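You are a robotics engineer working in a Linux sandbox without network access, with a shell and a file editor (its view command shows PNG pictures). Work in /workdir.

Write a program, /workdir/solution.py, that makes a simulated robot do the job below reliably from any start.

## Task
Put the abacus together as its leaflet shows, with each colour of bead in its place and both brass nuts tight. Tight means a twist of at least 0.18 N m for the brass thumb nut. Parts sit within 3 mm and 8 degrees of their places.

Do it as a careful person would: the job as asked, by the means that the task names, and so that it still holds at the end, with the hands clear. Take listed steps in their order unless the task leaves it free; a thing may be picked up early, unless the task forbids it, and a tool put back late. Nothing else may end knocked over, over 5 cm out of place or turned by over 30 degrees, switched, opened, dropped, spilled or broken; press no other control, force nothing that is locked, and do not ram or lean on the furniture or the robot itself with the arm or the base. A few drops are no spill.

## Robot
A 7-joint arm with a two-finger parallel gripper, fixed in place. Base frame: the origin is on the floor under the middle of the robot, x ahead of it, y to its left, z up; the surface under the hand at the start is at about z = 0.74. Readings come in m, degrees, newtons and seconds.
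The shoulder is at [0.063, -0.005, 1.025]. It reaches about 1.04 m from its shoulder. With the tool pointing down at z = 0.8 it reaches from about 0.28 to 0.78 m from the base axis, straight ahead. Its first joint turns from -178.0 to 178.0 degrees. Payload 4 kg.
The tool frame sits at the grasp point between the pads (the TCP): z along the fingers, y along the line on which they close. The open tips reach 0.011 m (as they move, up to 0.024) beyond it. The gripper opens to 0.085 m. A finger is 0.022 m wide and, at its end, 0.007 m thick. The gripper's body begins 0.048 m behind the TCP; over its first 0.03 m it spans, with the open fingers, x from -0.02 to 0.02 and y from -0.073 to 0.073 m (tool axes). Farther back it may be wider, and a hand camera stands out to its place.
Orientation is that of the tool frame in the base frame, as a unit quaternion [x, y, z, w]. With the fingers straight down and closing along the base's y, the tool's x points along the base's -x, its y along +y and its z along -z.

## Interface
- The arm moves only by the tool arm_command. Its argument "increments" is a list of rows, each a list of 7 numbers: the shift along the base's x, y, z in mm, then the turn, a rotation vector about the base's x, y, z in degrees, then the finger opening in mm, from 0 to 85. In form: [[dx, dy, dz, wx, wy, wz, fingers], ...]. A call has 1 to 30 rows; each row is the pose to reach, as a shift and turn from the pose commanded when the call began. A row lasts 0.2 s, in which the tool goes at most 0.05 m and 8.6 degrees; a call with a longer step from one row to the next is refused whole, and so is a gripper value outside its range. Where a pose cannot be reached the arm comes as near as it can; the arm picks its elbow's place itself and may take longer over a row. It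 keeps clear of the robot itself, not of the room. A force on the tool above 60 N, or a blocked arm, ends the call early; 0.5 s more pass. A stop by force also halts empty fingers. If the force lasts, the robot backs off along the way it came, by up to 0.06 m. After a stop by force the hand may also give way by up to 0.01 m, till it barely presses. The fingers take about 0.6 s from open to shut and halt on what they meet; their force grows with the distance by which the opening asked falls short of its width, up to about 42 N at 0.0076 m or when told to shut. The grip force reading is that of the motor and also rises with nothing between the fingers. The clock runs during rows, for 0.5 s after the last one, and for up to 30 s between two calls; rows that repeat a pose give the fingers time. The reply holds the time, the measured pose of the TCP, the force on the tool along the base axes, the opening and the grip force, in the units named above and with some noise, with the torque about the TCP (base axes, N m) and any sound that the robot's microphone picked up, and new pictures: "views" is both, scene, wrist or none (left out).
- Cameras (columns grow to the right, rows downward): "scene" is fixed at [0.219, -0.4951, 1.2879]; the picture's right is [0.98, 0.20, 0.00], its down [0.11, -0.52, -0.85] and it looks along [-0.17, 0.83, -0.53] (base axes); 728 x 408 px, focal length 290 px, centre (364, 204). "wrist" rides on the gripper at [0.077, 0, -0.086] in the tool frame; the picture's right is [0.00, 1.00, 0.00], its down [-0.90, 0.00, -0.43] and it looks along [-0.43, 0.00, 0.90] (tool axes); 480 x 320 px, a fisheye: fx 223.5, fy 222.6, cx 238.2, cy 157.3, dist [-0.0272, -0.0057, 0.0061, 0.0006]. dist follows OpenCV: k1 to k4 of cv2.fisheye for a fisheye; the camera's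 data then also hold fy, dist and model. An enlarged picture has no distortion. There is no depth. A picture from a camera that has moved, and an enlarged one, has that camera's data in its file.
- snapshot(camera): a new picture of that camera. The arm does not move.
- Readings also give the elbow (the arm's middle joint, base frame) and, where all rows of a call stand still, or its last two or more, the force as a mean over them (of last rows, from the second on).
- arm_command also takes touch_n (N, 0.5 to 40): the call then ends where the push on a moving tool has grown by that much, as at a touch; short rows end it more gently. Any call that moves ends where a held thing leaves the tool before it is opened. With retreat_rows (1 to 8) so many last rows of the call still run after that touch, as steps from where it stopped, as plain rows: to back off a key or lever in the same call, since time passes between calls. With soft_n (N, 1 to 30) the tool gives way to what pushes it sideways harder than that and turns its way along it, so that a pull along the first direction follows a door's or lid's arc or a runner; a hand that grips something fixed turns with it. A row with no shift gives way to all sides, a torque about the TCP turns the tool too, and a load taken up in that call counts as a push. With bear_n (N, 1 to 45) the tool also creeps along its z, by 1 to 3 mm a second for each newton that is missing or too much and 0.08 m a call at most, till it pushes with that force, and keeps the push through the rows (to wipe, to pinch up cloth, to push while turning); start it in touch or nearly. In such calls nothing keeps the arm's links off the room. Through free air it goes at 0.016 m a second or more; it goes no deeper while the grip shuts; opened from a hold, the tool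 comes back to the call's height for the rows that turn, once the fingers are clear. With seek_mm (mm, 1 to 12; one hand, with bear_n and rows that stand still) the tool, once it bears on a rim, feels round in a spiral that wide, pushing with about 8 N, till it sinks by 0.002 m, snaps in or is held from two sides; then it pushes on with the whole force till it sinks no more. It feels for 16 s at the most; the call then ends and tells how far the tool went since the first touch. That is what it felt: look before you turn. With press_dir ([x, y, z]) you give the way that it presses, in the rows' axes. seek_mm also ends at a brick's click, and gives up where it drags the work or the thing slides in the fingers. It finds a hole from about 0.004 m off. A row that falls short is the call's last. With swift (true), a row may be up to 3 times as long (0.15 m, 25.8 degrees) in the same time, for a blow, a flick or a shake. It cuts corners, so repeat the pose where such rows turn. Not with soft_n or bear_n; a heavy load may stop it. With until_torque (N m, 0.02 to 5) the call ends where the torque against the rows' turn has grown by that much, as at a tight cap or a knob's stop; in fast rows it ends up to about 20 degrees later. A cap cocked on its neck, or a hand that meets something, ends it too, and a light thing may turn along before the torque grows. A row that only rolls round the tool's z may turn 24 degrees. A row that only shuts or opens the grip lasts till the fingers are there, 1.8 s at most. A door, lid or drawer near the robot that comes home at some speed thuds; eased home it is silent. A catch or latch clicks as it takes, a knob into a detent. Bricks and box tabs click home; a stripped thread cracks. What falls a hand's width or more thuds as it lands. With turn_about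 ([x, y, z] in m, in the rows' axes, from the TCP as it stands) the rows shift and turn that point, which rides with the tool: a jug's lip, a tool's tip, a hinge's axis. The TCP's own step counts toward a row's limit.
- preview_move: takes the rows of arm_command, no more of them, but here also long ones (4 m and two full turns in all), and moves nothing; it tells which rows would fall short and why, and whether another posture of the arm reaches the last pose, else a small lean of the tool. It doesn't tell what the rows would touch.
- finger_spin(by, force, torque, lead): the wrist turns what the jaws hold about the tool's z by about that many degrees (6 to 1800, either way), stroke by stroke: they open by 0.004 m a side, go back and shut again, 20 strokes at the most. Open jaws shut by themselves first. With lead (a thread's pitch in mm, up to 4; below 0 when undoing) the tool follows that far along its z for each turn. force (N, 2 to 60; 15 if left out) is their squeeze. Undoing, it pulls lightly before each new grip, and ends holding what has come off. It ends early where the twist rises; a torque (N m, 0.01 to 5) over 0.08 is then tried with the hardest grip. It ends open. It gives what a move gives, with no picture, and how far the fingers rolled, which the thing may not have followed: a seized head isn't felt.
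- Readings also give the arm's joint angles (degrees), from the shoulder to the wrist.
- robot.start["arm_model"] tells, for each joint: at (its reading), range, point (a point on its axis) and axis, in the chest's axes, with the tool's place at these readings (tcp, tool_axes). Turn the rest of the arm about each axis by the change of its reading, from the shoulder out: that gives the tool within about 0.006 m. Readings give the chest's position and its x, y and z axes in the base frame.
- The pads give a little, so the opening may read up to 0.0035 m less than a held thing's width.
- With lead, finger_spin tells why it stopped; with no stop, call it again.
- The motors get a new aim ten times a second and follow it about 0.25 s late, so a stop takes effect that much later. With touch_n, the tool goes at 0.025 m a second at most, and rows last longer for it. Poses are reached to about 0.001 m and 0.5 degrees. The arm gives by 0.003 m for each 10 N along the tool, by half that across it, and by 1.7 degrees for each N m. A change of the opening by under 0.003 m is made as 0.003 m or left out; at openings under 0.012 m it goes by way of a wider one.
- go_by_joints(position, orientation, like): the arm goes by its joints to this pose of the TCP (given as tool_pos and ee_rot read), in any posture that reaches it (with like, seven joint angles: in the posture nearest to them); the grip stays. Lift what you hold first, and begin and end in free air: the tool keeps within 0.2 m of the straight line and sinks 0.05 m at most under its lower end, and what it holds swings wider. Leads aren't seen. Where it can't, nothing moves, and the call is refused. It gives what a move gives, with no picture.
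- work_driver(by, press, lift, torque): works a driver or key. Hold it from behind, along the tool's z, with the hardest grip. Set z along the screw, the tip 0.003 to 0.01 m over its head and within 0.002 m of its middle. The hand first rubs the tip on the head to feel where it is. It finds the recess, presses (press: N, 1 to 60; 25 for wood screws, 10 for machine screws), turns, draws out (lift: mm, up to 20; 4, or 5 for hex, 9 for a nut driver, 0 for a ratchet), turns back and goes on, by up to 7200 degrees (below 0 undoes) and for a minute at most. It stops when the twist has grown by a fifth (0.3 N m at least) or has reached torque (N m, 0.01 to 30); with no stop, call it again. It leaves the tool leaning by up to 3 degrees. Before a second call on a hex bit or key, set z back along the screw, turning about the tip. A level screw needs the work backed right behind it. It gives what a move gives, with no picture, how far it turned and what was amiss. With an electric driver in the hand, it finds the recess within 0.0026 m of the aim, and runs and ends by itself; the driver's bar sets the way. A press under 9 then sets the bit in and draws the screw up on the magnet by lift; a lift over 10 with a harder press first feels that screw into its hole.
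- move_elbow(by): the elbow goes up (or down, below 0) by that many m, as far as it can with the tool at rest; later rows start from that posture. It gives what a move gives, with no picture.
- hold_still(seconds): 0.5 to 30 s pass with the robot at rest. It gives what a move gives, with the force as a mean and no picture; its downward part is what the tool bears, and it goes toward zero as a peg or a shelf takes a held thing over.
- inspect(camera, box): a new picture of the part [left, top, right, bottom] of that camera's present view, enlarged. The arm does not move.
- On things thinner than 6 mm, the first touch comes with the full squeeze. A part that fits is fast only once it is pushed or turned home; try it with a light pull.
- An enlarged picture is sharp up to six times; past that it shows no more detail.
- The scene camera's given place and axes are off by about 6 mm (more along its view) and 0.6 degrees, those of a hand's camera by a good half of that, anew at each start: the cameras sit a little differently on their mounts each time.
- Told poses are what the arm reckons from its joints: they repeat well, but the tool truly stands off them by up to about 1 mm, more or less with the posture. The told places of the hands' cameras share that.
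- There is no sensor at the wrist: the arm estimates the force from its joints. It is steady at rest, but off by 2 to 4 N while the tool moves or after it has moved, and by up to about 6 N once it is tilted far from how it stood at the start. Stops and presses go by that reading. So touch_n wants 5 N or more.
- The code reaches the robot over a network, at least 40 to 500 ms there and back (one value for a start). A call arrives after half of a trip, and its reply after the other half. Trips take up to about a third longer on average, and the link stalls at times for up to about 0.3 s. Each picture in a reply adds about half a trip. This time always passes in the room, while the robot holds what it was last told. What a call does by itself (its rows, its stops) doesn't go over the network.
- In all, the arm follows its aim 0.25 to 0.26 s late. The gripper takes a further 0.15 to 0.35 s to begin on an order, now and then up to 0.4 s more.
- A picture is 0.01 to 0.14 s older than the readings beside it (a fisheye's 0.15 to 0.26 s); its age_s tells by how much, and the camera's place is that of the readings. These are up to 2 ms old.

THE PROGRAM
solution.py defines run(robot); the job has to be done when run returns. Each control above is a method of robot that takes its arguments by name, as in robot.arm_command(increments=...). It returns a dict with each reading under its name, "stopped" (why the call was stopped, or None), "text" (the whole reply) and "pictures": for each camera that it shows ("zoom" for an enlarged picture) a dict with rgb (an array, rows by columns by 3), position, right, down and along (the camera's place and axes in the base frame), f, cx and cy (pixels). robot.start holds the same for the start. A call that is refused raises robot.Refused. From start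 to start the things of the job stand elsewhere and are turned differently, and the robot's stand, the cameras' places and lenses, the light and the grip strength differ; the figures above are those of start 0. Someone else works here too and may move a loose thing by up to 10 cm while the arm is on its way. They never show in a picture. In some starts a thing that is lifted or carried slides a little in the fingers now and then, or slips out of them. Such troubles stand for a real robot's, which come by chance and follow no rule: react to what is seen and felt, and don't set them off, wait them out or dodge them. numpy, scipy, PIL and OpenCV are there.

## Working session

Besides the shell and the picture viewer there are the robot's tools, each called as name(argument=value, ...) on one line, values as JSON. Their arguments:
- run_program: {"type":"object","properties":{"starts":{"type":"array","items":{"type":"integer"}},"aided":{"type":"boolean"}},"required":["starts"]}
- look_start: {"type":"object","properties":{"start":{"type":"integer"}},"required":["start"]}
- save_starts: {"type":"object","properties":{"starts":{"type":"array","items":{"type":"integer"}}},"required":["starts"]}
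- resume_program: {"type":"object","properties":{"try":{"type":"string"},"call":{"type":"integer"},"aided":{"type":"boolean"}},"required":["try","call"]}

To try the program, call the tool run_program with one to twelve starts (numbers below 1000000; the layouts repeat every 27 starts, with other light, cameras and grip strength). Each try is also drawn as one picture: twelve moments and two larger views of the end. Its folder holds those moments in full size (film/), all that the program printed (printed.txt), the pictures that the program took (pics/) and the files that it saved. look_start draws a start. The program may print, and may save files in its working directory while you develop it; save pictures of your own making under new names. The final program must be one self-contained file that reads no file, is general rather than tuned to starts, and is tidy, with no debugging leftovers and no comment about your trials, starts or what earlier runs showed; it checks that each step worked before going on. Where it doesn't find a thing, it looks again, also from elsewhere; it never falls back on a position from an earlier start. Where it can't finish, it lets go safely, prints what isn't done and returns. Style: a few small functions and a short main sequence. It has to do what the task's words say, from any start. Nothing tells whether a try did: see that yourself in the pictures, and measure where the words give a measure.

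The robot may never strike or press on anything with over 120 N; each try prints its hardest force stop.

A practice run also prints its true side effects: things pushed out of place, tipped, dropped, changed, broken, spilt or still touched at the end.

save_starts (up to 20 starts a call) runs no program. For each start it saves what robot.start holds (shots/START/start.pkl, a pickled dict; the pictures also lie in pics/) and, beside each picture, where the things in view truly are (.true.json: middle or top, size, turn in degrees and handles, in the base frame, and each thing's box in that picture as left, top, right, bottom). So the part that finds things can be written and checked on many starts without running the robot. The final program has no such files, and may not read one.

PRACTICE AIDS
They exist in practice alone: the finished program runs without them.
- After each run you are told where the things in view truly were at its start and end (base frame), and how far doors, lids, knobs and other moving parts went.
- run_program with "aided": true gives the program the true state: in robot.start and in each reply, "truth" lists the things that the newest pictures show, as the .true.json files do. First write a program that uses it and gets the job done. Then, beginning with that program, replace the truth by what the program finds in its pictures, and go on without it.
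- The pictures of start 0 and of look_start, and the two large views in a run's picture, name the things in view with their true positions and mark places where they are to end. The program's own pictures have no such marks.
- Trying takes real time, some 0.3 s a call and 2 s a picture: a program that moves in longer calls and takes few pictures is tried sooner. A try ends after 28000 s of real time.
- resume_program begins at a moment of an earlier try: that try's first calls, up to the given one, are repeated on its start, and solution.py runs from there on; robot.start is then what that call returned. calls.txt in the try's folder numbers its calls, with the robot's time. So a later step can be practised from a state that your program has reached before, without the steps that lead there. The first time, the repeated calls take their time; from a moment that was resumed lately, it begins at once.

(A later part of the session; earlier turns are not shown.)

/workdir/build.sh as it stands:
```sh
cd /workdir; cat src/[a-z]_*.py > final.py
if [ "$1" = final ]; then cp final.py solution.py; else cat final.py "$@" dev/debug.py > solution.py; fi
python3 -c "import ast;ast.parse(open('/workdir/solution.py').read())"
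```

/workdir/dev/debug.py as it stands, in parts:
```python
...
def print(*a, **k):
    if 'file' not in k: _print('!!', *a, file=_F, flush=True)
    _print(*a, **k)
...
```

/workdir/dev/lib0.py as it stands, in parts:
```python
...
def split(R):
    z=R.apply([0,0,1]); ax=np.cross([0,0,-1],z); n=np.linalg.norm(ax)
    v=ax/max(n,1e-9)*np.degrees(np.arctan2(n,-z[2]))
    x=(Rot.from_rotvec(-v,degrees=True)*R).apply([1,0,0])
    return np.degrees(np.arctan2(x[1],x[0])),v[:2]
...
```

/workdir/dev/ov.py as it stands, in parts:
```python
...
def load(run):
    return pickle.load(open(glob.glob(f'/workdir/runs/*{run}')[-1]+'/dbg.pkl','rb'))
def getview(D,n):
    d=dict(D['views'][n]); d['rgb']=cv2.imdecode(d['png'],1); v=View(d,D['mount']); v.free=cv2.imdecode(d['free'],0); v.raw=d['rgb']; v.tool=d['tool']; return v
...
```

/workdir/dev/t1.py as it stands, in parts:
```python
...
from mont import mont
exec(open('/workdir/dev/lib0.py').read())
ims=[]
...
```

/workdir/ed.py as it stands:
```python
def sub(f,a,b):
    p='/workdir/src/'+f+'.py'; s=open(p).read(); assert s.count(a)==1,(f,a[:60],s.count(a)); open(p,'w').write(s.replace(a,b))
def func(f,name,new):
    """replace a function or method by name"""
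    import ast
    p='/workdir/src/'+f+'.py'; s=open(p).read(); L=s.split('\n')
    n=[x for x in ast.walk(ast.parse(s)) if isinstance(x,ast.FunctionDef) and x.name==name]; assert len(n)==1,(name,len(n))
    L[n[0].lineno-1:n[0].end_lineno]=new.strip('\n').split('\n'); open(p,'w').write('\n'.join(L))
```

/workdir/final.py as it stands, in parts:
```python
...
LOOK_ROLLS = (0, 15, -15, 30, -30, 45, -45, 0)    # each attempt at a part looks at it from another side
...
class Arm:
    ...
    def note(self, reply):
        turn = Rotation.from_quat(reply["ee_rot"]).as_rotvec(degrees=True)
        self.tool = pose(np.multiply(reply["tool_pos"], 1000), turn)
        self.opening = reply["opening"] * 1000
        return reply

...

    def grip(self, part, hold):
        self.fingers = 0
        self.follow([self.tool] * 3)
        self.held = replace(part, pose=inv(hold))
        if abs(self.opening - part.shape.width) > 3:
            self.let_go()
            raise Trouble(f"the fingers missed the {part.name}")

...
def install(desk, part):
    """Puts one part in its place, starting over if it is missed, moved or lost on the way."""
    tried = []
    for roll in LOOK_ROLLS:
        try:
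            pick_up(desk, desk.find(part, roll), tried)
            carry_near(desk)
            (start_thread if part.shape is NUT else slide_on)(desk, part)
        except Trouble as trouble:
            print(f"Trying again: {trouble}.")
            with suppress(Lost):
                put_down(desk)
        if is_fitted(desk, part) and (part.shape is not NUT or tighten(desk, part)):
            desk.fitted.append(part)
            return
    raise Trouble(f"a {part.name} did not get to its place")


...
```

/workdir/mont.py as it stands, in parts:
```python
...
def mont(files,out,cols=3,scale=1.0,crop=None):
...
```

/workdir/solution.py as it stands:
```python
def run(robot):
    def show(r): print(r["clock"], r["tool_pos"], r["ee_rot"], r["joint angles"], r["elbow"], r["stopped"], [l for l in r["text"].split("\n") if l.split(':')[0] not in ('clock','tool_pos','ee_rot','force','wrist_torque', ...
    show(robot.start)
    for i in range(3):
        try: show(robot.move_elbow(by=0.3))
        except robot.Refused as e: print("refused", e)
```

resume_program(try="027_start1834", call=108)

```text
start 1834: the program ran to its end; ended at 239 s after 3 calls; force stops 0; side effects: none; picture: runs/030_start1834/film.png
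truly, at the start (base frame, m): abacus frame middle [0.468, 0.349, 0.854], turned 137.0 degrees; brown bead middle [0.274, 0.288, 0.759], turned 85.0 degrees; yellow bead middle [0.406, 0.148, 0.759], turned 85.0 degrees; brown bead middle [0.347, 0.21, 0.759], turned 166.0 degrees; brown bead middle [0.238, 0.491, 0.759], turned -114.0 degrees; yellow bead middle [0.31, 0.359, 0.759], turned -66.0 degrees; brown bead middle [0.535, 0.18, 0.759], turned 54.0 degrees; brown bead middle [0.314, 0.532, 0.759], turned 58.0 degrees; yellow bead middle [0.628, 0.078, 0.759], turned -125.0 degrees; brown bead middle [0.773, 0.228, 0.759], turned -166.0 degrees; brown bead middle [0.124, 0.508, 0.759], turned -179.0 degrees; yellow bead middle [0.647, 0.169, 0.759], turned -120.0 degrees; brown bead middle [0.353, 0.307, 0.759], turned 25.0 degrees; red bead middle [0.5, 0.049, 0.759], turned 119.0 degrees; red bead middle [0.206, 0.619, 0.759], turned -109.0 degrees; red bead middle [0.59, 0.013, 0.759], turned 162.0 degrees
truly, at the end (base frame, m): abacus frame middle [0.468, 0.349, 0.854], turned 137.0 degrees; brown bead middle [0.274, 0.288, 0.759], turned 85.0 degrees; yellow bead middle [0.406, 0.148, 0.759], turned 85.0 degrees; brown bead middle [0.505, 0.316, 0.81], turned 94.0 degrees; brown bead middle [0.238, 0.491, 0.759], turned -114.0 degrees; yellow bead middle [0.468, 0.349, 0.79], turned 164.0 degrees; brown bead middle [0.431, 0.383, 0.79], turned -23.0 degrees; brown bead middle [0.314, 0.532, 0.759], turned 58.0 degrees; yellow bead middle [0.628, 0.078, 0.759], turned -125.0 degrees; brown bead middle [0.773, 0.228, 0.759], turned -166.0 degrees; brown bead middle [0.124, 0.508, 0.759], turned -179.0 degrees; yellow bead middle [0.647, 0.169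, 0.759], turned -120.0 degrees; brown bead middle [0.504, 0.316, 0.79], turned -102.0 degrees; red bead middle [0.5, 0.049, 0.759], turned 119.0 degrees; red bead middle [0.206, 0.619, 0.759], turned -109.0 degrees; red bead middle [0.59, 0.013, 0.759], turned 162.0 degrees
233.4 [0.4407, 0.2987, 1.0393] [0.931, -0.364, -0.002, 0.002] [75.9, 37.0, 71.3, 77.4, -34.7, 89.4, -51.1] [0.132, 0.248, 1.3569] None ['5.44 times; it has an f, cx and cy of its own']
236.2 [0.4409, 0.2987, 1.0394] [0.931, -0.364, -0.001, 0.001] [54.4, 25.7, 26.5, 76.6, -11.3, 80.6, -71.0] [0.1732, 0.1469, 1.403] None ['out of reach, approached as far as the arm can: row 1']
237.4 [0.4408, 0.2987, 1.0392] [0.931, -0.364, -0.002, 0.002] [54.4, 25.7, 26.5, 76.6, -11.3, 80.6, -71.0] [0.172, 0.1471, 1.403] None ['out of reach, approached as far as the arm can: row 1']
238.6 [0.4408, 0.2987, 1.0392] [0.931, -0.364, -0.001, 0.001] [54.4, 25.7, 26.5, 76.6, -11.3, 80.6, -71.0] [0.172, 0.1471, 1.403] None ['out of reach, approached as far as the arm can: row 1']
```

resume_program(try="027_start1834", call=47)

```text
start 1834: the program ran to its end; ended at 116 s after 3 calls; force stops 0; side effects: none; picture: runs/031_start1834/film.png
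truly, at the start (base frame, m): abacus frame middle [0.468, 0.349, 0.854], turned 137.0 degrees; brown bead middle [0.274, 0.288, 0.759], turned 85.0 degrees; yellow bead middle [0.406, 0.148, 0.759], turned 85.0 degrees; brown bead middle [0.347, 0.21, 0.759], turned 166.0 degrees; brown bead middle [0.238, 0.491, 0.759], turned -114.0 degrees; yellow bead middle [0.31, 0.359, 0.759], turned -66.0 degrees; brown bead middle [0.535, 0.18, 0.759], turned 54.0 degrees; brown bead middle [0.314, 0.532, 0.759], turned 58.0 degrees; yellow bead middle [0.628, 0.078, 0.759], turned -125.0 degrees; brown bead middle [0.773, 0.228, 0.759], turned -166.0 degrees; brown bead middle [0.124, 0.508, 0.759], turned -179.0 degrees; yellow bead middle [0.647, 0.169, 0.759], turned -120.0 degrees; brown bead middle [0.353, 0.307, 0.759], turned 25.0 degrees; red bead middle [0.5, 0.049, 0.759], turned 119.0 degrees; red bead middle [0.206, 0.619, 0.759], turned -109.0 degrees; red bead middle [0.59, 0.013, 0.759], turned 162.0 degrees
truly, at the end (base frame, m): abacus frame middle [0.468, 0.349, 0.854], turned 137.0 degrees; brown bead middle [0.274, 0.288, 0.759], turned 85.0 degrees; yellow bead middle [0.406, 0.148, 0.759], turned 85.0 degrees; brown bead middle [0.347, 0.21, 0.759], turned 166.0 degrees; brown bead middle [0.238, 0.491, 0.759], turned -114.0 degrees; yellow bead middle [0.31, 0.359, 0.759], turned -66.0 degrees; brown bead middle [0.535, 0.18, 0.759], turned 54.0 degrees; brown bead middle [0.314, 0.532, 0.759], turned 58.0 degrees; yellow bead middle [0.628, 0.078, 0.759], turned -125.0 degrees; brown bead middle [0.773, 0.228, 0.759], turned -166.0 degrees; brown bead middle [0.124, 0.508, 0.759], turned -179.0 degrees; yellow bead middle [0.647, 0.169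, 0.759], turned -120.0 degrees; brown bead middle [0.504, 0.316, 0.79], turned -102.0 degrees; red bead middle [0.5, 0.049, 0.759], turned 119.0 degrees; red bead middle [0.206, 0.619, 0.759], turned -109.0 degrees; red bead middle [0.59, 0.013, 0.759], turned 162.0 degrees
110.0 [0.4414, 0.299, 1.04] [0.93, -0.367, 0.0, 0.001] [72.4, 32.9, 60.9, 77.3, -28.3, 85.9, -56.6] [0.139, 0.219, 1.3749] None ['5.44 times; it has an f, cx and cy of its own']
112.3 [0.4417, 0.2991, 1.0402] [0.93, -0.367, 0.0, 0.001] [57.2, 26.2, 31.3, 76.5, -13.4, 81.1, -69.4] [0.1682, 0.1549, 1.401] None ['out of reach, approached as far as the arm can: row 1']
114.2 [0.4416, 0.2991, 1.0402] [0.93, -0.367, 0.0, 0.001] [45.2, 24.7, 11.6, 76.0, -4.9, 79.8, -76.8] [0.189, 0.1221, 1.406] None ['out of reach, approached as far as the arm can: row 1']
115.3 [0.4415, 0.2991, 1.0399] [0.93, -0.367, 0.0, 0.001] [45.2, 24.8, 11.6, 76.1, -4.9, 79.8, -76.7] [0.189, 0.1221, 1.406] None ['out of reach, approached as far as the arm can: row 1']
```

```bash
cd /workdir && python3 - <<'E'
from ed import *
sub('e_arm','''    def grip(self, part, hold):''','''    def raise_elbow(self):
        """Undoes the elbow's sideways drift, which in time leads the first joint to its end."""
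        self.note(self.robot.move_elbow(by=0.3))

    def grip(self, part, hold):''')
sub('g_steps','''    for roll in LOOK_ROLLS:
        try:
''','''    for roll in LOOK_ROLLS:
        desk.arm.raise_elbow()
        try:
''')
E
sh build.sh; diff <(cat src_final1/[a-z]_*.py) final.py
```

```text
623a624,627
>     def raise_elbow(self):
>         """Undoes the elbow's sideways drift, which in time leads the first joint to its end."""
>         self.note(self.robot.move_elbow(by=0.3))
> 
1001a1006
>         desk.arm.raise_elbow()
```

run_program(starts=[2023,2013,2022,2027,2014,2020])

```text
start 2023: the program ran to its end; ended at 1245 s after 540 calls; force stops 0; side effects: none; picture: runs/032_start2023/film.png
truly, at the start (base frame, m): abacus frame middle [0.468, 0.349, 0.854], turned 137.0 degrees; brown bead middle [0.274, 0.288, 0.759], turned 85.0 degrees; yellow bead middle [0.406, 0.148, 0.759], turned 85.0 degrees; brown bead middle [0.347, 0.21, 0.759], turned 166.0 degrees; brown bead middle [0.238, 0.491, 0.759], turned -114.0 degrees; yellow bead middle [0.31, 0.359, 0.759], turned -66.0 degrees; brown bead middle [0.535, 0.18, 0.759], turned 54.0 degrees; brown bead middle [0.314, 0.532, 0.759], turned 58.0 degrees; yellow bead middle [0.628, 0.078, 0.759], turned -125.0 degrees; brown bead middle [0.773, 0.228, 0.759], turned -166.0 degrees; brown bead middle [0.124, 0.508, 0.759], turned -179.0 degrees; yellow bead middle [0.647, 0.169, 0.759], turned -120.0 degrees; brown bead middle [0.353, 0.307, 0.759], turned 25.0 degrees; red bead middle [0.5, 0.049, 0.759], turned 119.0 degrees; red bead middle [0.206, 0.619, 0.759], turned -109.0 degrees; red bead middle [0.59, 0.013, 0.759], turned 162.0 degrees
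truly, at the end (base frame, m): abacus frame middle [0.468, 0.35, 0.854], turned 137.0 degrees; brown bead middle [0.432, 0.384, 0.81], turned -10.0 degrees; yellow bead middle [0.468, 0.349, 0.81], turned 23.0 degrees; brown bead middle [0.505, 0.317, 0.81], turned 94.0 degrees; brown bead middle [0.505, 0.316, 0.83], turned 117.0 degrees; yellow bead middle [0.468, 0.349, 0.79], turned 168.0 degrees; brown bead middle [0.432, 0.384, 0.79], turned -29.0 degrees; brown bead middle [0.505, 0.316, 0.85], turned 121.0 degrees; yellow bead middle [0.468, 0.349, 0.85], turned 172.0 degrees; brown bead middle [0.432, 0.384, 0.83], turned 96.0 degrees; brown bead middle [0.432, 0.383, 0.85], turned 43.0 degrees; yellow bead middle [0.468, 0.35, 0.83], turned 134.0 degrees; brown bead middle [0.505, 0.316, 0.79], turned -107.0 degrees; red bead middle [0.506, 0.316, 0.906], turned 77.0 degrees; red bead middle [0.469, 0.35, 0.906], turned 118.0 degrees; red bead middle [0.431, 0.383, 0.906], turned 96.0 degrees
Trying again: a part slipped out of the fingers.
Trying again: a part slipped out of the fingers.
The abacus is together and both nuts are tight.

start 2013: the program ran to its end; ended at 1349 s after 499 calls; force stops 0; side effects: none; picture: runs/032_start2013/film.png
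truly, at the start (base frame, m): abacus frame middle [0.514, 0.316, 0.854], turned -45.0 degrees; brown bead middle [0.393, 0.195, 0.759], turned -41.0 degrees; yellow bead middle [0.691, -0.063, 0.753], turned -32.0 degrees; brown bead middle [0.515, 0.043, 0.759], turned 76.0 degrees; brown bead middle [0.328, 0.505, 0.759], turned 111.0 degrees; yellow bead middle [0.24, 0.326, 0.759], turned -170.0 degrees; brown bead middle [0.528, 0.163, 0.759], turned 96.0 degrees; brown bead middle [0.372, 0.329, 0.759], turned -47.0 degrees; yellow bead middle [0.672, 0.129, 0.759], turned -15.0 degrees; brown bead middle [0.801, 0.219, 0.759], turned 141.0 degrees; brown bead middle [0.241, 0.46, 0.759], turned 167.0 degrees; yellow bead middle [0.443, 0.104, 0.759], turned -99.0 degrees; brown bead middle [0.591, 0.34, 0.759], turned 19.0 degrees; red bead middle [0.705, 0.034, 0.759], turned 130.0 degrees; red bead middle [0.125, 0.431, 0.759], turned 132.0 degrees; red bead middle [0.748, 0.074, 0.759], turned -127.0 degrees
truly, at the end (base frame, m): abacus frame middle [0.515, 0.316, 0.854], turned -45.0 degrees; brown bead middle [0.48, 0.351, 0.81], turned -132.0 degrees; yellow bead middle [0.515, 0.316, 0.85], turned -40.0 degrees; brown bead middle [0.48, 0.351, 0.83], turned 38.0 degrees; brown bead middle [0.55, 0.281, 0.83], turned 8.0 degrees; yellow bead middle [0.515, 0.316, 0.83], turned 87.0 degrees; brown bead middle [0.55, 0.281, 0.81], turned 63.0 degrees; brown bead middle [0.48, 0.35, 0.79], turned 166.0 degrees; yellow bead middle [0.515, 0.315, 0.81], turned -87.0 degrees; brown bead middle [0.55, 0.28, 0.85], turned 55.0 degrees; brown bead middle [0.479, 0.351, 0.85], turned 59.0 degrees; yellow bead middle [0.515, 0.316, 0.79], turned -159.0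 degrees; brown bead middle [0.55, 0.281, 0.79], turned -39.0 degrees; red bead middle [0.515, 0.316, 0.906], turned 82.0 degrees; red bead middle [0.479, 0.351, 0.906], turned 11.0 degrees; red bead middle [0.55, 0.281, 0.906], turned 171.0 degrees
Trying again: the nut needs a better grip.
The abacus is together and both nuts are tight.

start 2022: the program ran to its end; ended at 1395 s after 495 calls; force stops 0; side effects: none; picture: runs/032_start2022/film.png
truly, at the start (base frame, m): abacus frame middle [0.549, 0.216, 0.854], turned -45.0 degrees; brown bead middle [0.302, 0.392, 0.759], turned -11.0 degrees; yellow bead middle [0.526, -0.037, 0.759], turned 82.0 degrees; brown bead middle [0.609, 0.26, 0.759], turned -177.0 degrees; brown bead middle [0.313, 0.486, 0.759], turned 136.0 degrees; yellow bead middle [0.252, 0.442, 0.759], turned -108.0 degrees; brown bead middle [0.435, 0.056, 0.759], turned -68.0 degrees; brown bead middle [0.409, 0.544, 0.759], turned -119.0 degrees; yellow bead middle [0.864, 0.121, 0.75], turned -61.0 degrees; brown bead middle [0.754, -0.04, 0.759], turned 71.0 degrees; brown bead middle [0.372, 0.418, 0.759], turned -130.0 degrees; yellow bead middle [0.658, -0.012, 0.759], turned -144.0 degrees; brown bead middle [0.549, 0.338, 0.759], turned 170.0 degrees; red bead middle [0.481, 0.136, 0.759], turned 33.0 degrees; red bead middle [0.177, 0.363, 0.759], turned 179.0 degrees; red bead middle [0.638, 0.094, 0.759], turned 132.0 degrees
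truly, at the end (base frame, m): abacus frame middle [0.549, 0.215, 0.854], turned -45.0 degrees; brown bead middle [0.584, 0.18, 0.83], turned -146.0 degrees; yellow bead middle [0.549, 0.215, 0.81], turned 27.0 degrees; brown bead middle [0.584, 0.179, 0.79], turned 99.0 degrees; brown bead middle [0.514, 0.251, 0.85], turned 37.0 degrees; yellow bead middle [0.548, 0.215, 0.85], turned 141.0 degrees; brown bead middle [0.585, 0.18, 0.81], turned -117.0 degrees; brown bead middle [0.584, 0.18, 0.85], turned 163.0 degrees; yellow bead middle [0.549, 0.215, 0.83], turned -140.0 degrees; brown bead middle [0.514, 0.251, 0.83], turned 32.0 degrees; brown bead middle [0.514, 0.251, 0.81], turned 157.0 degrees; yellow bead middle [0.548, 0.215, 0.79], turned 160.0 degrees; brown bead middle [0.514, 0.251, 0.79], turned 112.0 degrees; red bead middle [0.584, 0.18, 0.906], turned 3.0 degrees; red bead middle [0.514, 0.25, 0.906], turned 58.0 degrees; red bead middle [0.549, 0.215, 0.906], turned 116.0 degrees
The abacus is together and both nuts are tight.

start 2027: the program ran to its end; ended at 1252 s after 522 calls; force stops 0; side effects: none; picture: runs/032_start2027/film.png
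truly, at the start (base frame, m): abacus frame middle [0.549, 0.286, 0.854], turned -45.0 degrees; brown bead middle [0.434, 0.127, 0.759], turned 127.0 degrees; yellow bead middle [0.466, 0.085, 0.759], turned 109.0 degrees; brown bead middle [0.62, -0.088, 0.754], turned 48.0 degrees; brown bead middle [0.38, 0.433, 0.759], turned -30.0 degrees; yellow bead middle [0.342, 0.28, 0.759], turned -74.0 degrees; brown bead middle [0.536, 0.149, 0.759], turned 169.0 degrees; brown bead middle [0.443, 0.224, 0.759], turned 60.0 degrees; yellow bead middle [0.556, 0.044, 0.759], turned -142.0 degrees; brown bead middle [0.666, 0.133, 0.759], turned 35.0 degrees; brown bead middle [0.194, 0.448, 0.759], turned 174.0 degrees; yellow bead middle [0.685, -0.103, 0.759], turned 44.0 degrees; brown bead middle [0.299, 0.525, 0.759], turned 134.0 degrees; red bead middle [0.796, -0.036, 0.75], turned -167.0 degrees; red bead middle [0.37, 0.185, 0.759], turned -150.0 degrees; red bead middle [0.745, 0.078, 0.759], turned 79.0 degrees
truly, at the end (base frame, m): abacus frame middle [0.55, 0.286, 0.854], turned -45.0 degrees; brown bead middle [0.514, 0.323, 0.81], turned 64.0 degrees; yellow bead middle [0.55, 0.287, 0.81], turned 99.0 degrees; brown bead middle [0.585, 0.251, 0.85], turned -43.0 degrees; brown bead middle [0.585, 0.251, 0.83], turned -128.0 degrees; yellow bead middle [0.55, 0.287, 0.79], turned -180.0 degrees; brown bead middle [0.514, 0.321, 0.79], turned 123.0 degrees; brown bead middle [0.585, 0.251, 0.79], turned -39.0 degrees; yellow bead middle [0.55, 0.287, 0.83], turned 162.0 degrees; brown bead middle [0.585, 0.251, 0.81], turned -15.0 degrees; brown bead middle [0.514, 0.322, 0.85], turned 56.0 degrees; yellow bead middle [0.55, 0.287, 0.85], turned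 7.0 degrees; brown bead middle [0.515, 0.322, 0.83], turned 46.0 degrees; red bead middle [0.514, 0.322, 0.906], turned -168.0 degrees; red bead middle [0.585, 0.251, 0.906], turned 137.0 degrees; red bead middle [0.55, 0.286, 0.906], turned 33.0 degrees
Trying again: the brown bead does not lie as it was seen.
Trying again: the nut needs a better grip.
The abacus is together and both nuts are tight.

start 2014: the program ran to its end; ended at 1345 s after 532 calls; force stops 0; side effects: none; picture: runs/032_start2014/film.png
truly, at the start (base frame, m): abacus frame middle [0.549, 0.357, 0.854], turned -45.0 degrees; brown bead middle [0.311, 0.32, 0.759], turned 175.0 degrees; yellow bead middle [0.645, -0.01, 0.759], turned 61.0 degrees; brown bead middle [0.58, 0.169, 0.759], turned -65.0 degrees; brown bead middle [0.31, 0.616, 0.759], turned 90.0 degrees; yellow bead middle [0.387, 0.366, 0.759], turned 153.0 degrees; brown bead middle [0.424, 0.24, 0.759], turned 129.0 degrees; brown bead middle [0.447, 0.175, 0.759], turned -123.0 degrees; yellow bead middle [0.573, 0.047, 0.759], turned -30.0 degrees; brown bead middle [0.819, 0.105, 0.759], turned -57.0 degrees; brown bead middle [0.404, 0.71, 0.753], turned -73.0 degrees; yellow bead middle [0.716, 0.166, 0.759], turned 156.0 degrees; brown bead middle [0.435, 0.322, 0.759], turned 59.0 degrees; red bead middle [0.695, -0.067, 0.75], turned 166.0 degrees; red bead middle [0.233, 0.552, 0.759], turned 90.0 degrees; red bead middle [0.532, 0.231, 0.759], turned 24.0 degrees
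truly, at the end (base frame, m): abacus frame middle [0.549, 0.357, 0.854], turned -45.0 degrees; brown bead middle [0.585, 0.321, 0.83], turned 79.0 degrees; yellow bead middle [0.549, 0.357, 0.85], turned 11.0 degrees; brown bead middle [0.584, 0.321, 0.81], turned -118.0 degrees; brown bead middle [0.514, 0.393, 0.83], turned -9.0 degrees; yellow bead middle [0.549, 0.357, 0.79], turned 42.0 degrees; brown bead middle [0.514, 0.392, 0.79], turned 17.0 degrees; brown bead middle [0.514, 0.392, 0.81], turned 163.0 degrees; yellow bead middle [0.55, 0.357, 0.83], turned -88.0 degrees; brown bead middle [0.584, 0.321, 0.85], turned -123.0 degrees; brown bead middle [0.514, 0.392, 0.85], turned -104.0 degrees; yellow bead middle [0.55, 0.357, 0.81], turned 102.0 degrees; brown bead middle [0.585, 0.321, 0.79], turned 9.0 degrees; red bead middle [0.514, 0.392, 0.906], turned 167.0 degrees; red bead middle [0.549, 0.357, 0.906], turned -31.0 degrees; red bead middle [0.584, 0.322, 0.906], turned -7.0 degrees
Trying again: the brown bead needs a better grip.
Trying again: the nut needs a better grip.
The abacus is together and both nuts are tight.

start 2020: the program ran to its end; ended at 1365 s after 579 calls; force stops 0; side effects: none; picture: runs/032_start2020/film.png
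truly, at the start (base frame, m): abacus frame middle [0.514, 0.322, 0.854], turned -45.0 degrees; brown bead middle [0.253, 0.307, 0.759], turned -6.0 degrees; yellow bead middle [0.579, 0.086, 0.759], turned 73.0 degrees; brown bead middle [0.5, 0.15, 0.759], turned -156.0 degrees; brown bead middle [0.27, 0.546, 0.759], turned -67.0 degrees; yellow bead middle [0.375, 0.154, 0.753], turned -93.0 degrees; brown bead middle [0.804, 0.206, 0.759], turned -51.0 degrees; yellow bead middle [0.759, 0.072, 0.759], turned 96.0 degrees; brown bead middle [0.453, 0.108, 0.759], turned -49.0 degrees; brown bead middle [0.22, 0.509, 0.759], turned 108.0 degrees; yellow bead middle [0.639, 0.228, 0.759], turned 56.0 degrees; brown bead middle [0.542, 0.418, 0.759], turned -37.0 degrees; red bead middle [0.546, 0.008, 0.759], turned -150.0 degrees; red bead middle [0.189, 0.373, 0.759], turned -87.0 degrees; red bead middle [0.675, -0.021, 0.759], turned 86.0 degrees; white beam middle [0.336, 0.605, 0.757], turned 143.0 degrees
truly, at the end (base frame, m): abacus frame middle [0.514, 0.322, 0.854], turned -45.0 degrees; brown bead middle [0.549, 0.287, 0.83], turned -115.0 degrees; yellow bead middle [0.514, 0.322, 0.81], turned 14.0 degrees; brown bead middle [0.549, 0.287, 0.81], turned 106.0 degrees; brown bead middle [0.55, 0.287, 0.85], turned -160.0 degrees; yellow bead middle [0.514, 0.322, 0.83], turned -126.0 degrees; brown bead middle [0.478, 0.358, 0.83], turned -147.0 degrees; brown bead middle [0.478, 0.357, 0.79], turned 9.0 degrees; yellow bead middle [0.514, 0.322, 0.85], turned 58.0 degrees; brown bead middle [0.478, 0.357, 0.81], turned -102.0 degrees; brown bead middle [0.478, 0.357, 0.85], turned -8.0 degrees; yellow bead middle [0.514, 0.322, 0.79], turned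 46.0 degrees; brown bead middle [0.549, 0.287, 0.79], turned -105.0 degrees; red bead middle [0.55, 0.286, 0.906], turned 167.0 degrees; red bead middle [0.514, 0.321, 0.906], turned 152.0 degrees; red bead middle [0.479, 0.357, 0.906], turned 41.0 degrees
Trying again: the brown bead does not lie as it was seen.
Trying again: the yellow bead needs a better grip.
Trying again: a part slipped out of the fingers.
Trying again: a part slipped out of the fingers.
The abacus is together and both nuts are tight.
```

```bash
cd /workdir && for d in runs/032_*/dbg.txt; do grep -o "q \[.*\]" $d | sed 's/q //; s/\].*/]/' | python3 -c "
import sys,numpy as np
q=np.array([eval(l) for l in sys.stdin])[3:]; print('$d'[5:-8],q.min(0),q.max(0))"; done; grep -h "##" runs/032_*/dbg.txt | grep -v raise_elbow | sed 's/^ *\. [0-9/]* \([a-z_<]*\).*##/\1/' | sed 's/[0-9.]\+/N/g' | cut -c1-170 | sort | uniq -c | sort -rn | head -30; sh build.sh final
```

```text
032_start2013 [  -4   -7  -56   14  -27   24 -168] [ 72  78  34 121  37  97 127]
032_start2014 [ -39   -2  -48   17  -22   29 -160] [ 67  81  30 114  37 104 127]
032_start2020 [  -7   -8  -56   12  -53    4 -168] [ 70  78  33 135  37  97 120]
032_start2022 [  -7   -8  -51   13  -24   25 -165] [ 66  80  39 120  35  92 120]
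032_start2023 [   6   -8  -58   33  -26   23 -168] [ 83  70  45 124  37  93 132]
032_start2027 [ -41   -8  -55   18  -52   23 -167] [ 70  76  44 123  36 100 132]
    125  None ['out of reach, approached as far as the arm can: row N']
     25 tighten None ['fingers rolled: N', 'strokes: N']
     14 let_go<slide_on None ['heard: thud']
     12 tighten the twist at the wrist rose to the torque asked for ['fingers rolled: N', 'strokes: N']
     12 start_thread None ['fingers rolled: N', 'strokes: N']
      8 feel<start_thread stopped in row N: the force on the tool changed by as much as was aske []
      1 go<travel<line_up stopped in row N: the held thing left the tool; the commanded pose is ['heard: thud, thud']
      1 go<travel<line_up stopped in row N: the held thing left the tool; the commanded pose is ['heard: thud']
      1 go<travel<line_up stopped in row N: the held thing left the tool; the commanded pose is  ['heard: thud']
      1 go<pick_up stopped in row N: the held thing left the tool; the commanded pose is  []
```

```bash
cd /workdir && cat mont.py; cat > dev/endm.py <<'E'
import sys,glob,cv2,numpy as np
ds=sorted(glob.glob(f'/workdir/runs/{sys.argv[1]}_*'))
a,b=int(sys.argv[2]),int(sys.argv[3])
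ims=[]
for d in ds[a:b]:
    im=cv2.imread(d+'/film.png'); e=im[-400:].copy(); cv2.putText(e,d.split('/')[-1],(5,16),0,0.6,(255,255,255),2); ims.append(e)
cv2.imwrite('/workdir/tmp/a.png',np.vstack(ims))
E
cat dev/ov.py | head -60
```

```text
import sys,cv2,numpy as np
def mont(files,out,cols=3,scale=1.0,crop=None):
    ims=[cv2.imread(f) if isinstance(f,str) else f for f in files]
    if crop: ims=[i[crop[1]:crop[3],crop[0]:crop[2]] for i in ims]
    ims=[cv2.resize(i,None,fx=scale,fy=scale,interpolation=cv2.INTER_CUBIC if scale>1 else cv2.INTER_AREA) for i in ims]
    h=max(i.shape[0] for i in ims);w=max(i.shape[1] for i in ims)
    rows=(len(ims)+cols-1)//cols
    o=np.zeros((rows*h,cols*w,3),np.uint8)
    for k,i in enumerate(ims):
        i=i.copy()
        if isinstance(files[k],str): cv2.putText(i,'/'.join(files[k].split('/')[-3:]).replace('pics/','').replace('.png',''),(3,12),0,0.4,(255,0,255),1)
        o[k//cols*h:k//cols*h+i.shape[0],k%cols*w:k%cols*w+i.shape[1]]=i
    cv2.imwrite(out,o)
if __name__=='__main__':
    mont(sys.argv[4:],sys.argv[1],int(sys.argv[2]),float(sys.argv[3]))
"""ov.py RUN cols scale view-numbers...  -> tmp/a.png with the fitted outlines"""
import pickle,sys,glob
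sys.path.insert(0,'/workdir')
from mont import mont
from final import *
np.set_printoptions(suppress=True,precision=1,linewidth=200)
def load(run):
    return pickle.load(open(glob.glob(f'/workdir/runs/*{run}')[-1]+'/dbg.pkl','rb'))
def getview(D,n):
    d=dict(D['views'][n]); d['rgb']=cv2.imdecode(d['png'],1); v=View(d,D['mount']); v.free=cv2.imdecode(d['free'],0); v.raw=d['rgb']; v.tool=d['tool']; return v
SH={s.name:s for s in list(globals().values()) if isinstance(s,Shape)}
def thing(m,k=5):
    s=SH[m[2]]
    if s is FRAME: s=replace(s,outline=partial(frame_outline,fitted=[Thing(SH[n],p) for n,p in m[3]]))
    return Thing(s,m[k],m[6])
def draw(im,v,t,col=(255,0,255)):
    _,uv,_,seen=v.trace(t)
    for p in uv[seen]: cv2.circle(im,tuple(np.round(p*2+.5).astype(int)),1,col,-1)
    if seen.any(): cv2.putText(im,f'{t.shape.name[:4]}{t.score*100:.0f}',tuple((uv[seen].mean(0)*2+[-40,56]).astype(int)),0,.8,(255,255,0),2)
def canvas(v,n):
    im=cv2.resize(v.raw[...,::-1],None,fx=2,fy=2); cv2.putText(im,str(n),(5,30),0,1,(0,255,255),2); return im
if __name__=='__main__':
    D=load(sys.argv[1]); ims=[]
    for n in map(int,sys.argv[4:]):
        v=getview(D,n); im=canvas(v,n)
        for m in D['meas']:
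            if m[0]==n and (m[1]!='spot' or m[6]>.7): draw(im,v,thing(m))
        ims.append(im)
    mont(ims,'/workdir/tmp/a.png',int(sys.argv[2]),float(sys.argv[3])/2)
```

```bash
cd /workdir && cat > dev/endm.py <<'E'
import sys,glob,cv2,numpy as np
ds=sorted(glob.glob(f'/workdir/runs/{sys.argv[1]}_*'))
a,b=int(sys.argv[2]),int(sys.argv[3])
ims=[]
for d in ds[a:b]:
    im=cv2.imread(d+'/film.png'); w=im[-400:,640:].copy()
    fs=sorted(glob.glob(d+'/film/*'))
    s=cv2.imread(fs[-1]) if fs else cv2.resize(im[410:590,960:],(728,408))
    e=np.hstack([s[4:404],w[:,100:540]]); cv2.putText(e,d.split('/')[-1],(5,16),0,0.6,(255,255,255),2); ims.append(e)
cv2.imwrite('/workdir/tmp/a.png',np.vstack(ims))
E
ls runs/032_start2023 runs/032_start2023/film; ls runs/032_start2023/pics | tail -3
python3 - <<'E'
import sys; sys.path.insert(0,'/workdir/dev')
from ov import *
ims=[]
for d in sorted(glob.glob('/workdir/runs/032_*')):
    D=load(d.split('/')[-1]); v=getview(D,len(D['views'])-1); im=v.raw[...,::-1].copy(); cv2.putText(im,d[-4:],(5,25),0,.8,(0,255,255),2); ims.append(im)
mont(ims,'/workdir/tmp/a.png',3,0.9)
E
```

```text
runs/032_start2023:
calls.txt
dbg.pkl
dbg.txt
film
film.png
pics
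printed.txt
solution.py

runs/032_start2023/film:
00_0s.png
01_59s.png
02_106s.png
03_136s.png
04_191s.png
05_268s.png
06_369s.png
07_520s.png
08_719s.png
09_909s.png
10_1086s.png
11_1245s.png
571_zoom.png
572_zoom.json
572_zoom.png
```

View /workdir/tmp/a.png

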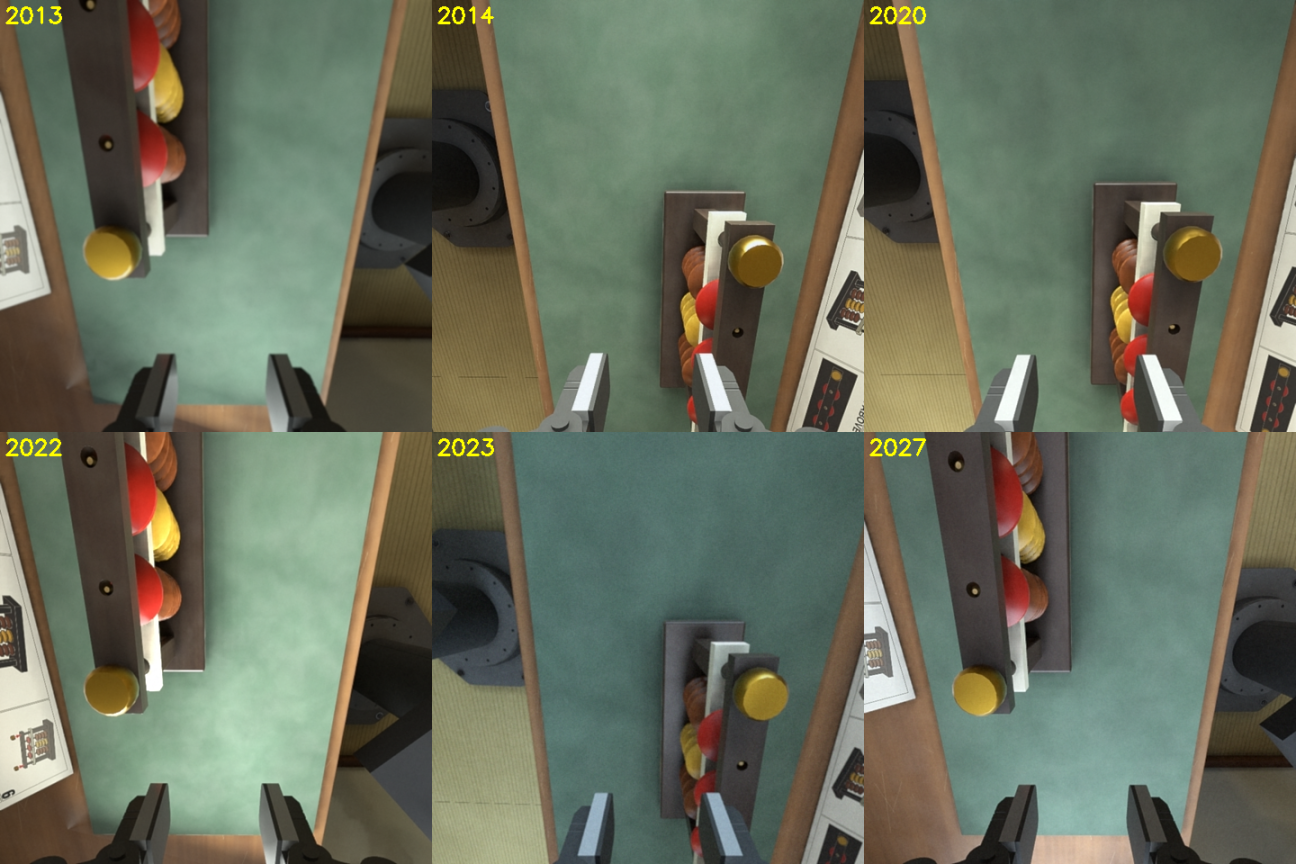

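```bash
cd /workdir && rm -rf src_final2 && cp -r src src_final2 && sh build.sh final && grep -c "DEBUG\|pickle" solution.py; wc -l solution.py; df -h /workdir | tail -1; cat clean.sh
```

```text
0
1047 solution.py
/dev/vda        252G  2.9G   79G   4% /
sed -E -e 's/"joints allow[^]]*\]",?//' -e 's/the force on the tool changed[^"[]*//g' -e 's/\[(-?[0-9.]+, ){6}-?[0-9.]+\]//' -e "s/'mean force[^]]*\]',?//" -e 's/ +/ /g' -e 's/None \[ ?\]//' -e 's/\[ "stopped in row [0-9]+: "\]//' $1
```

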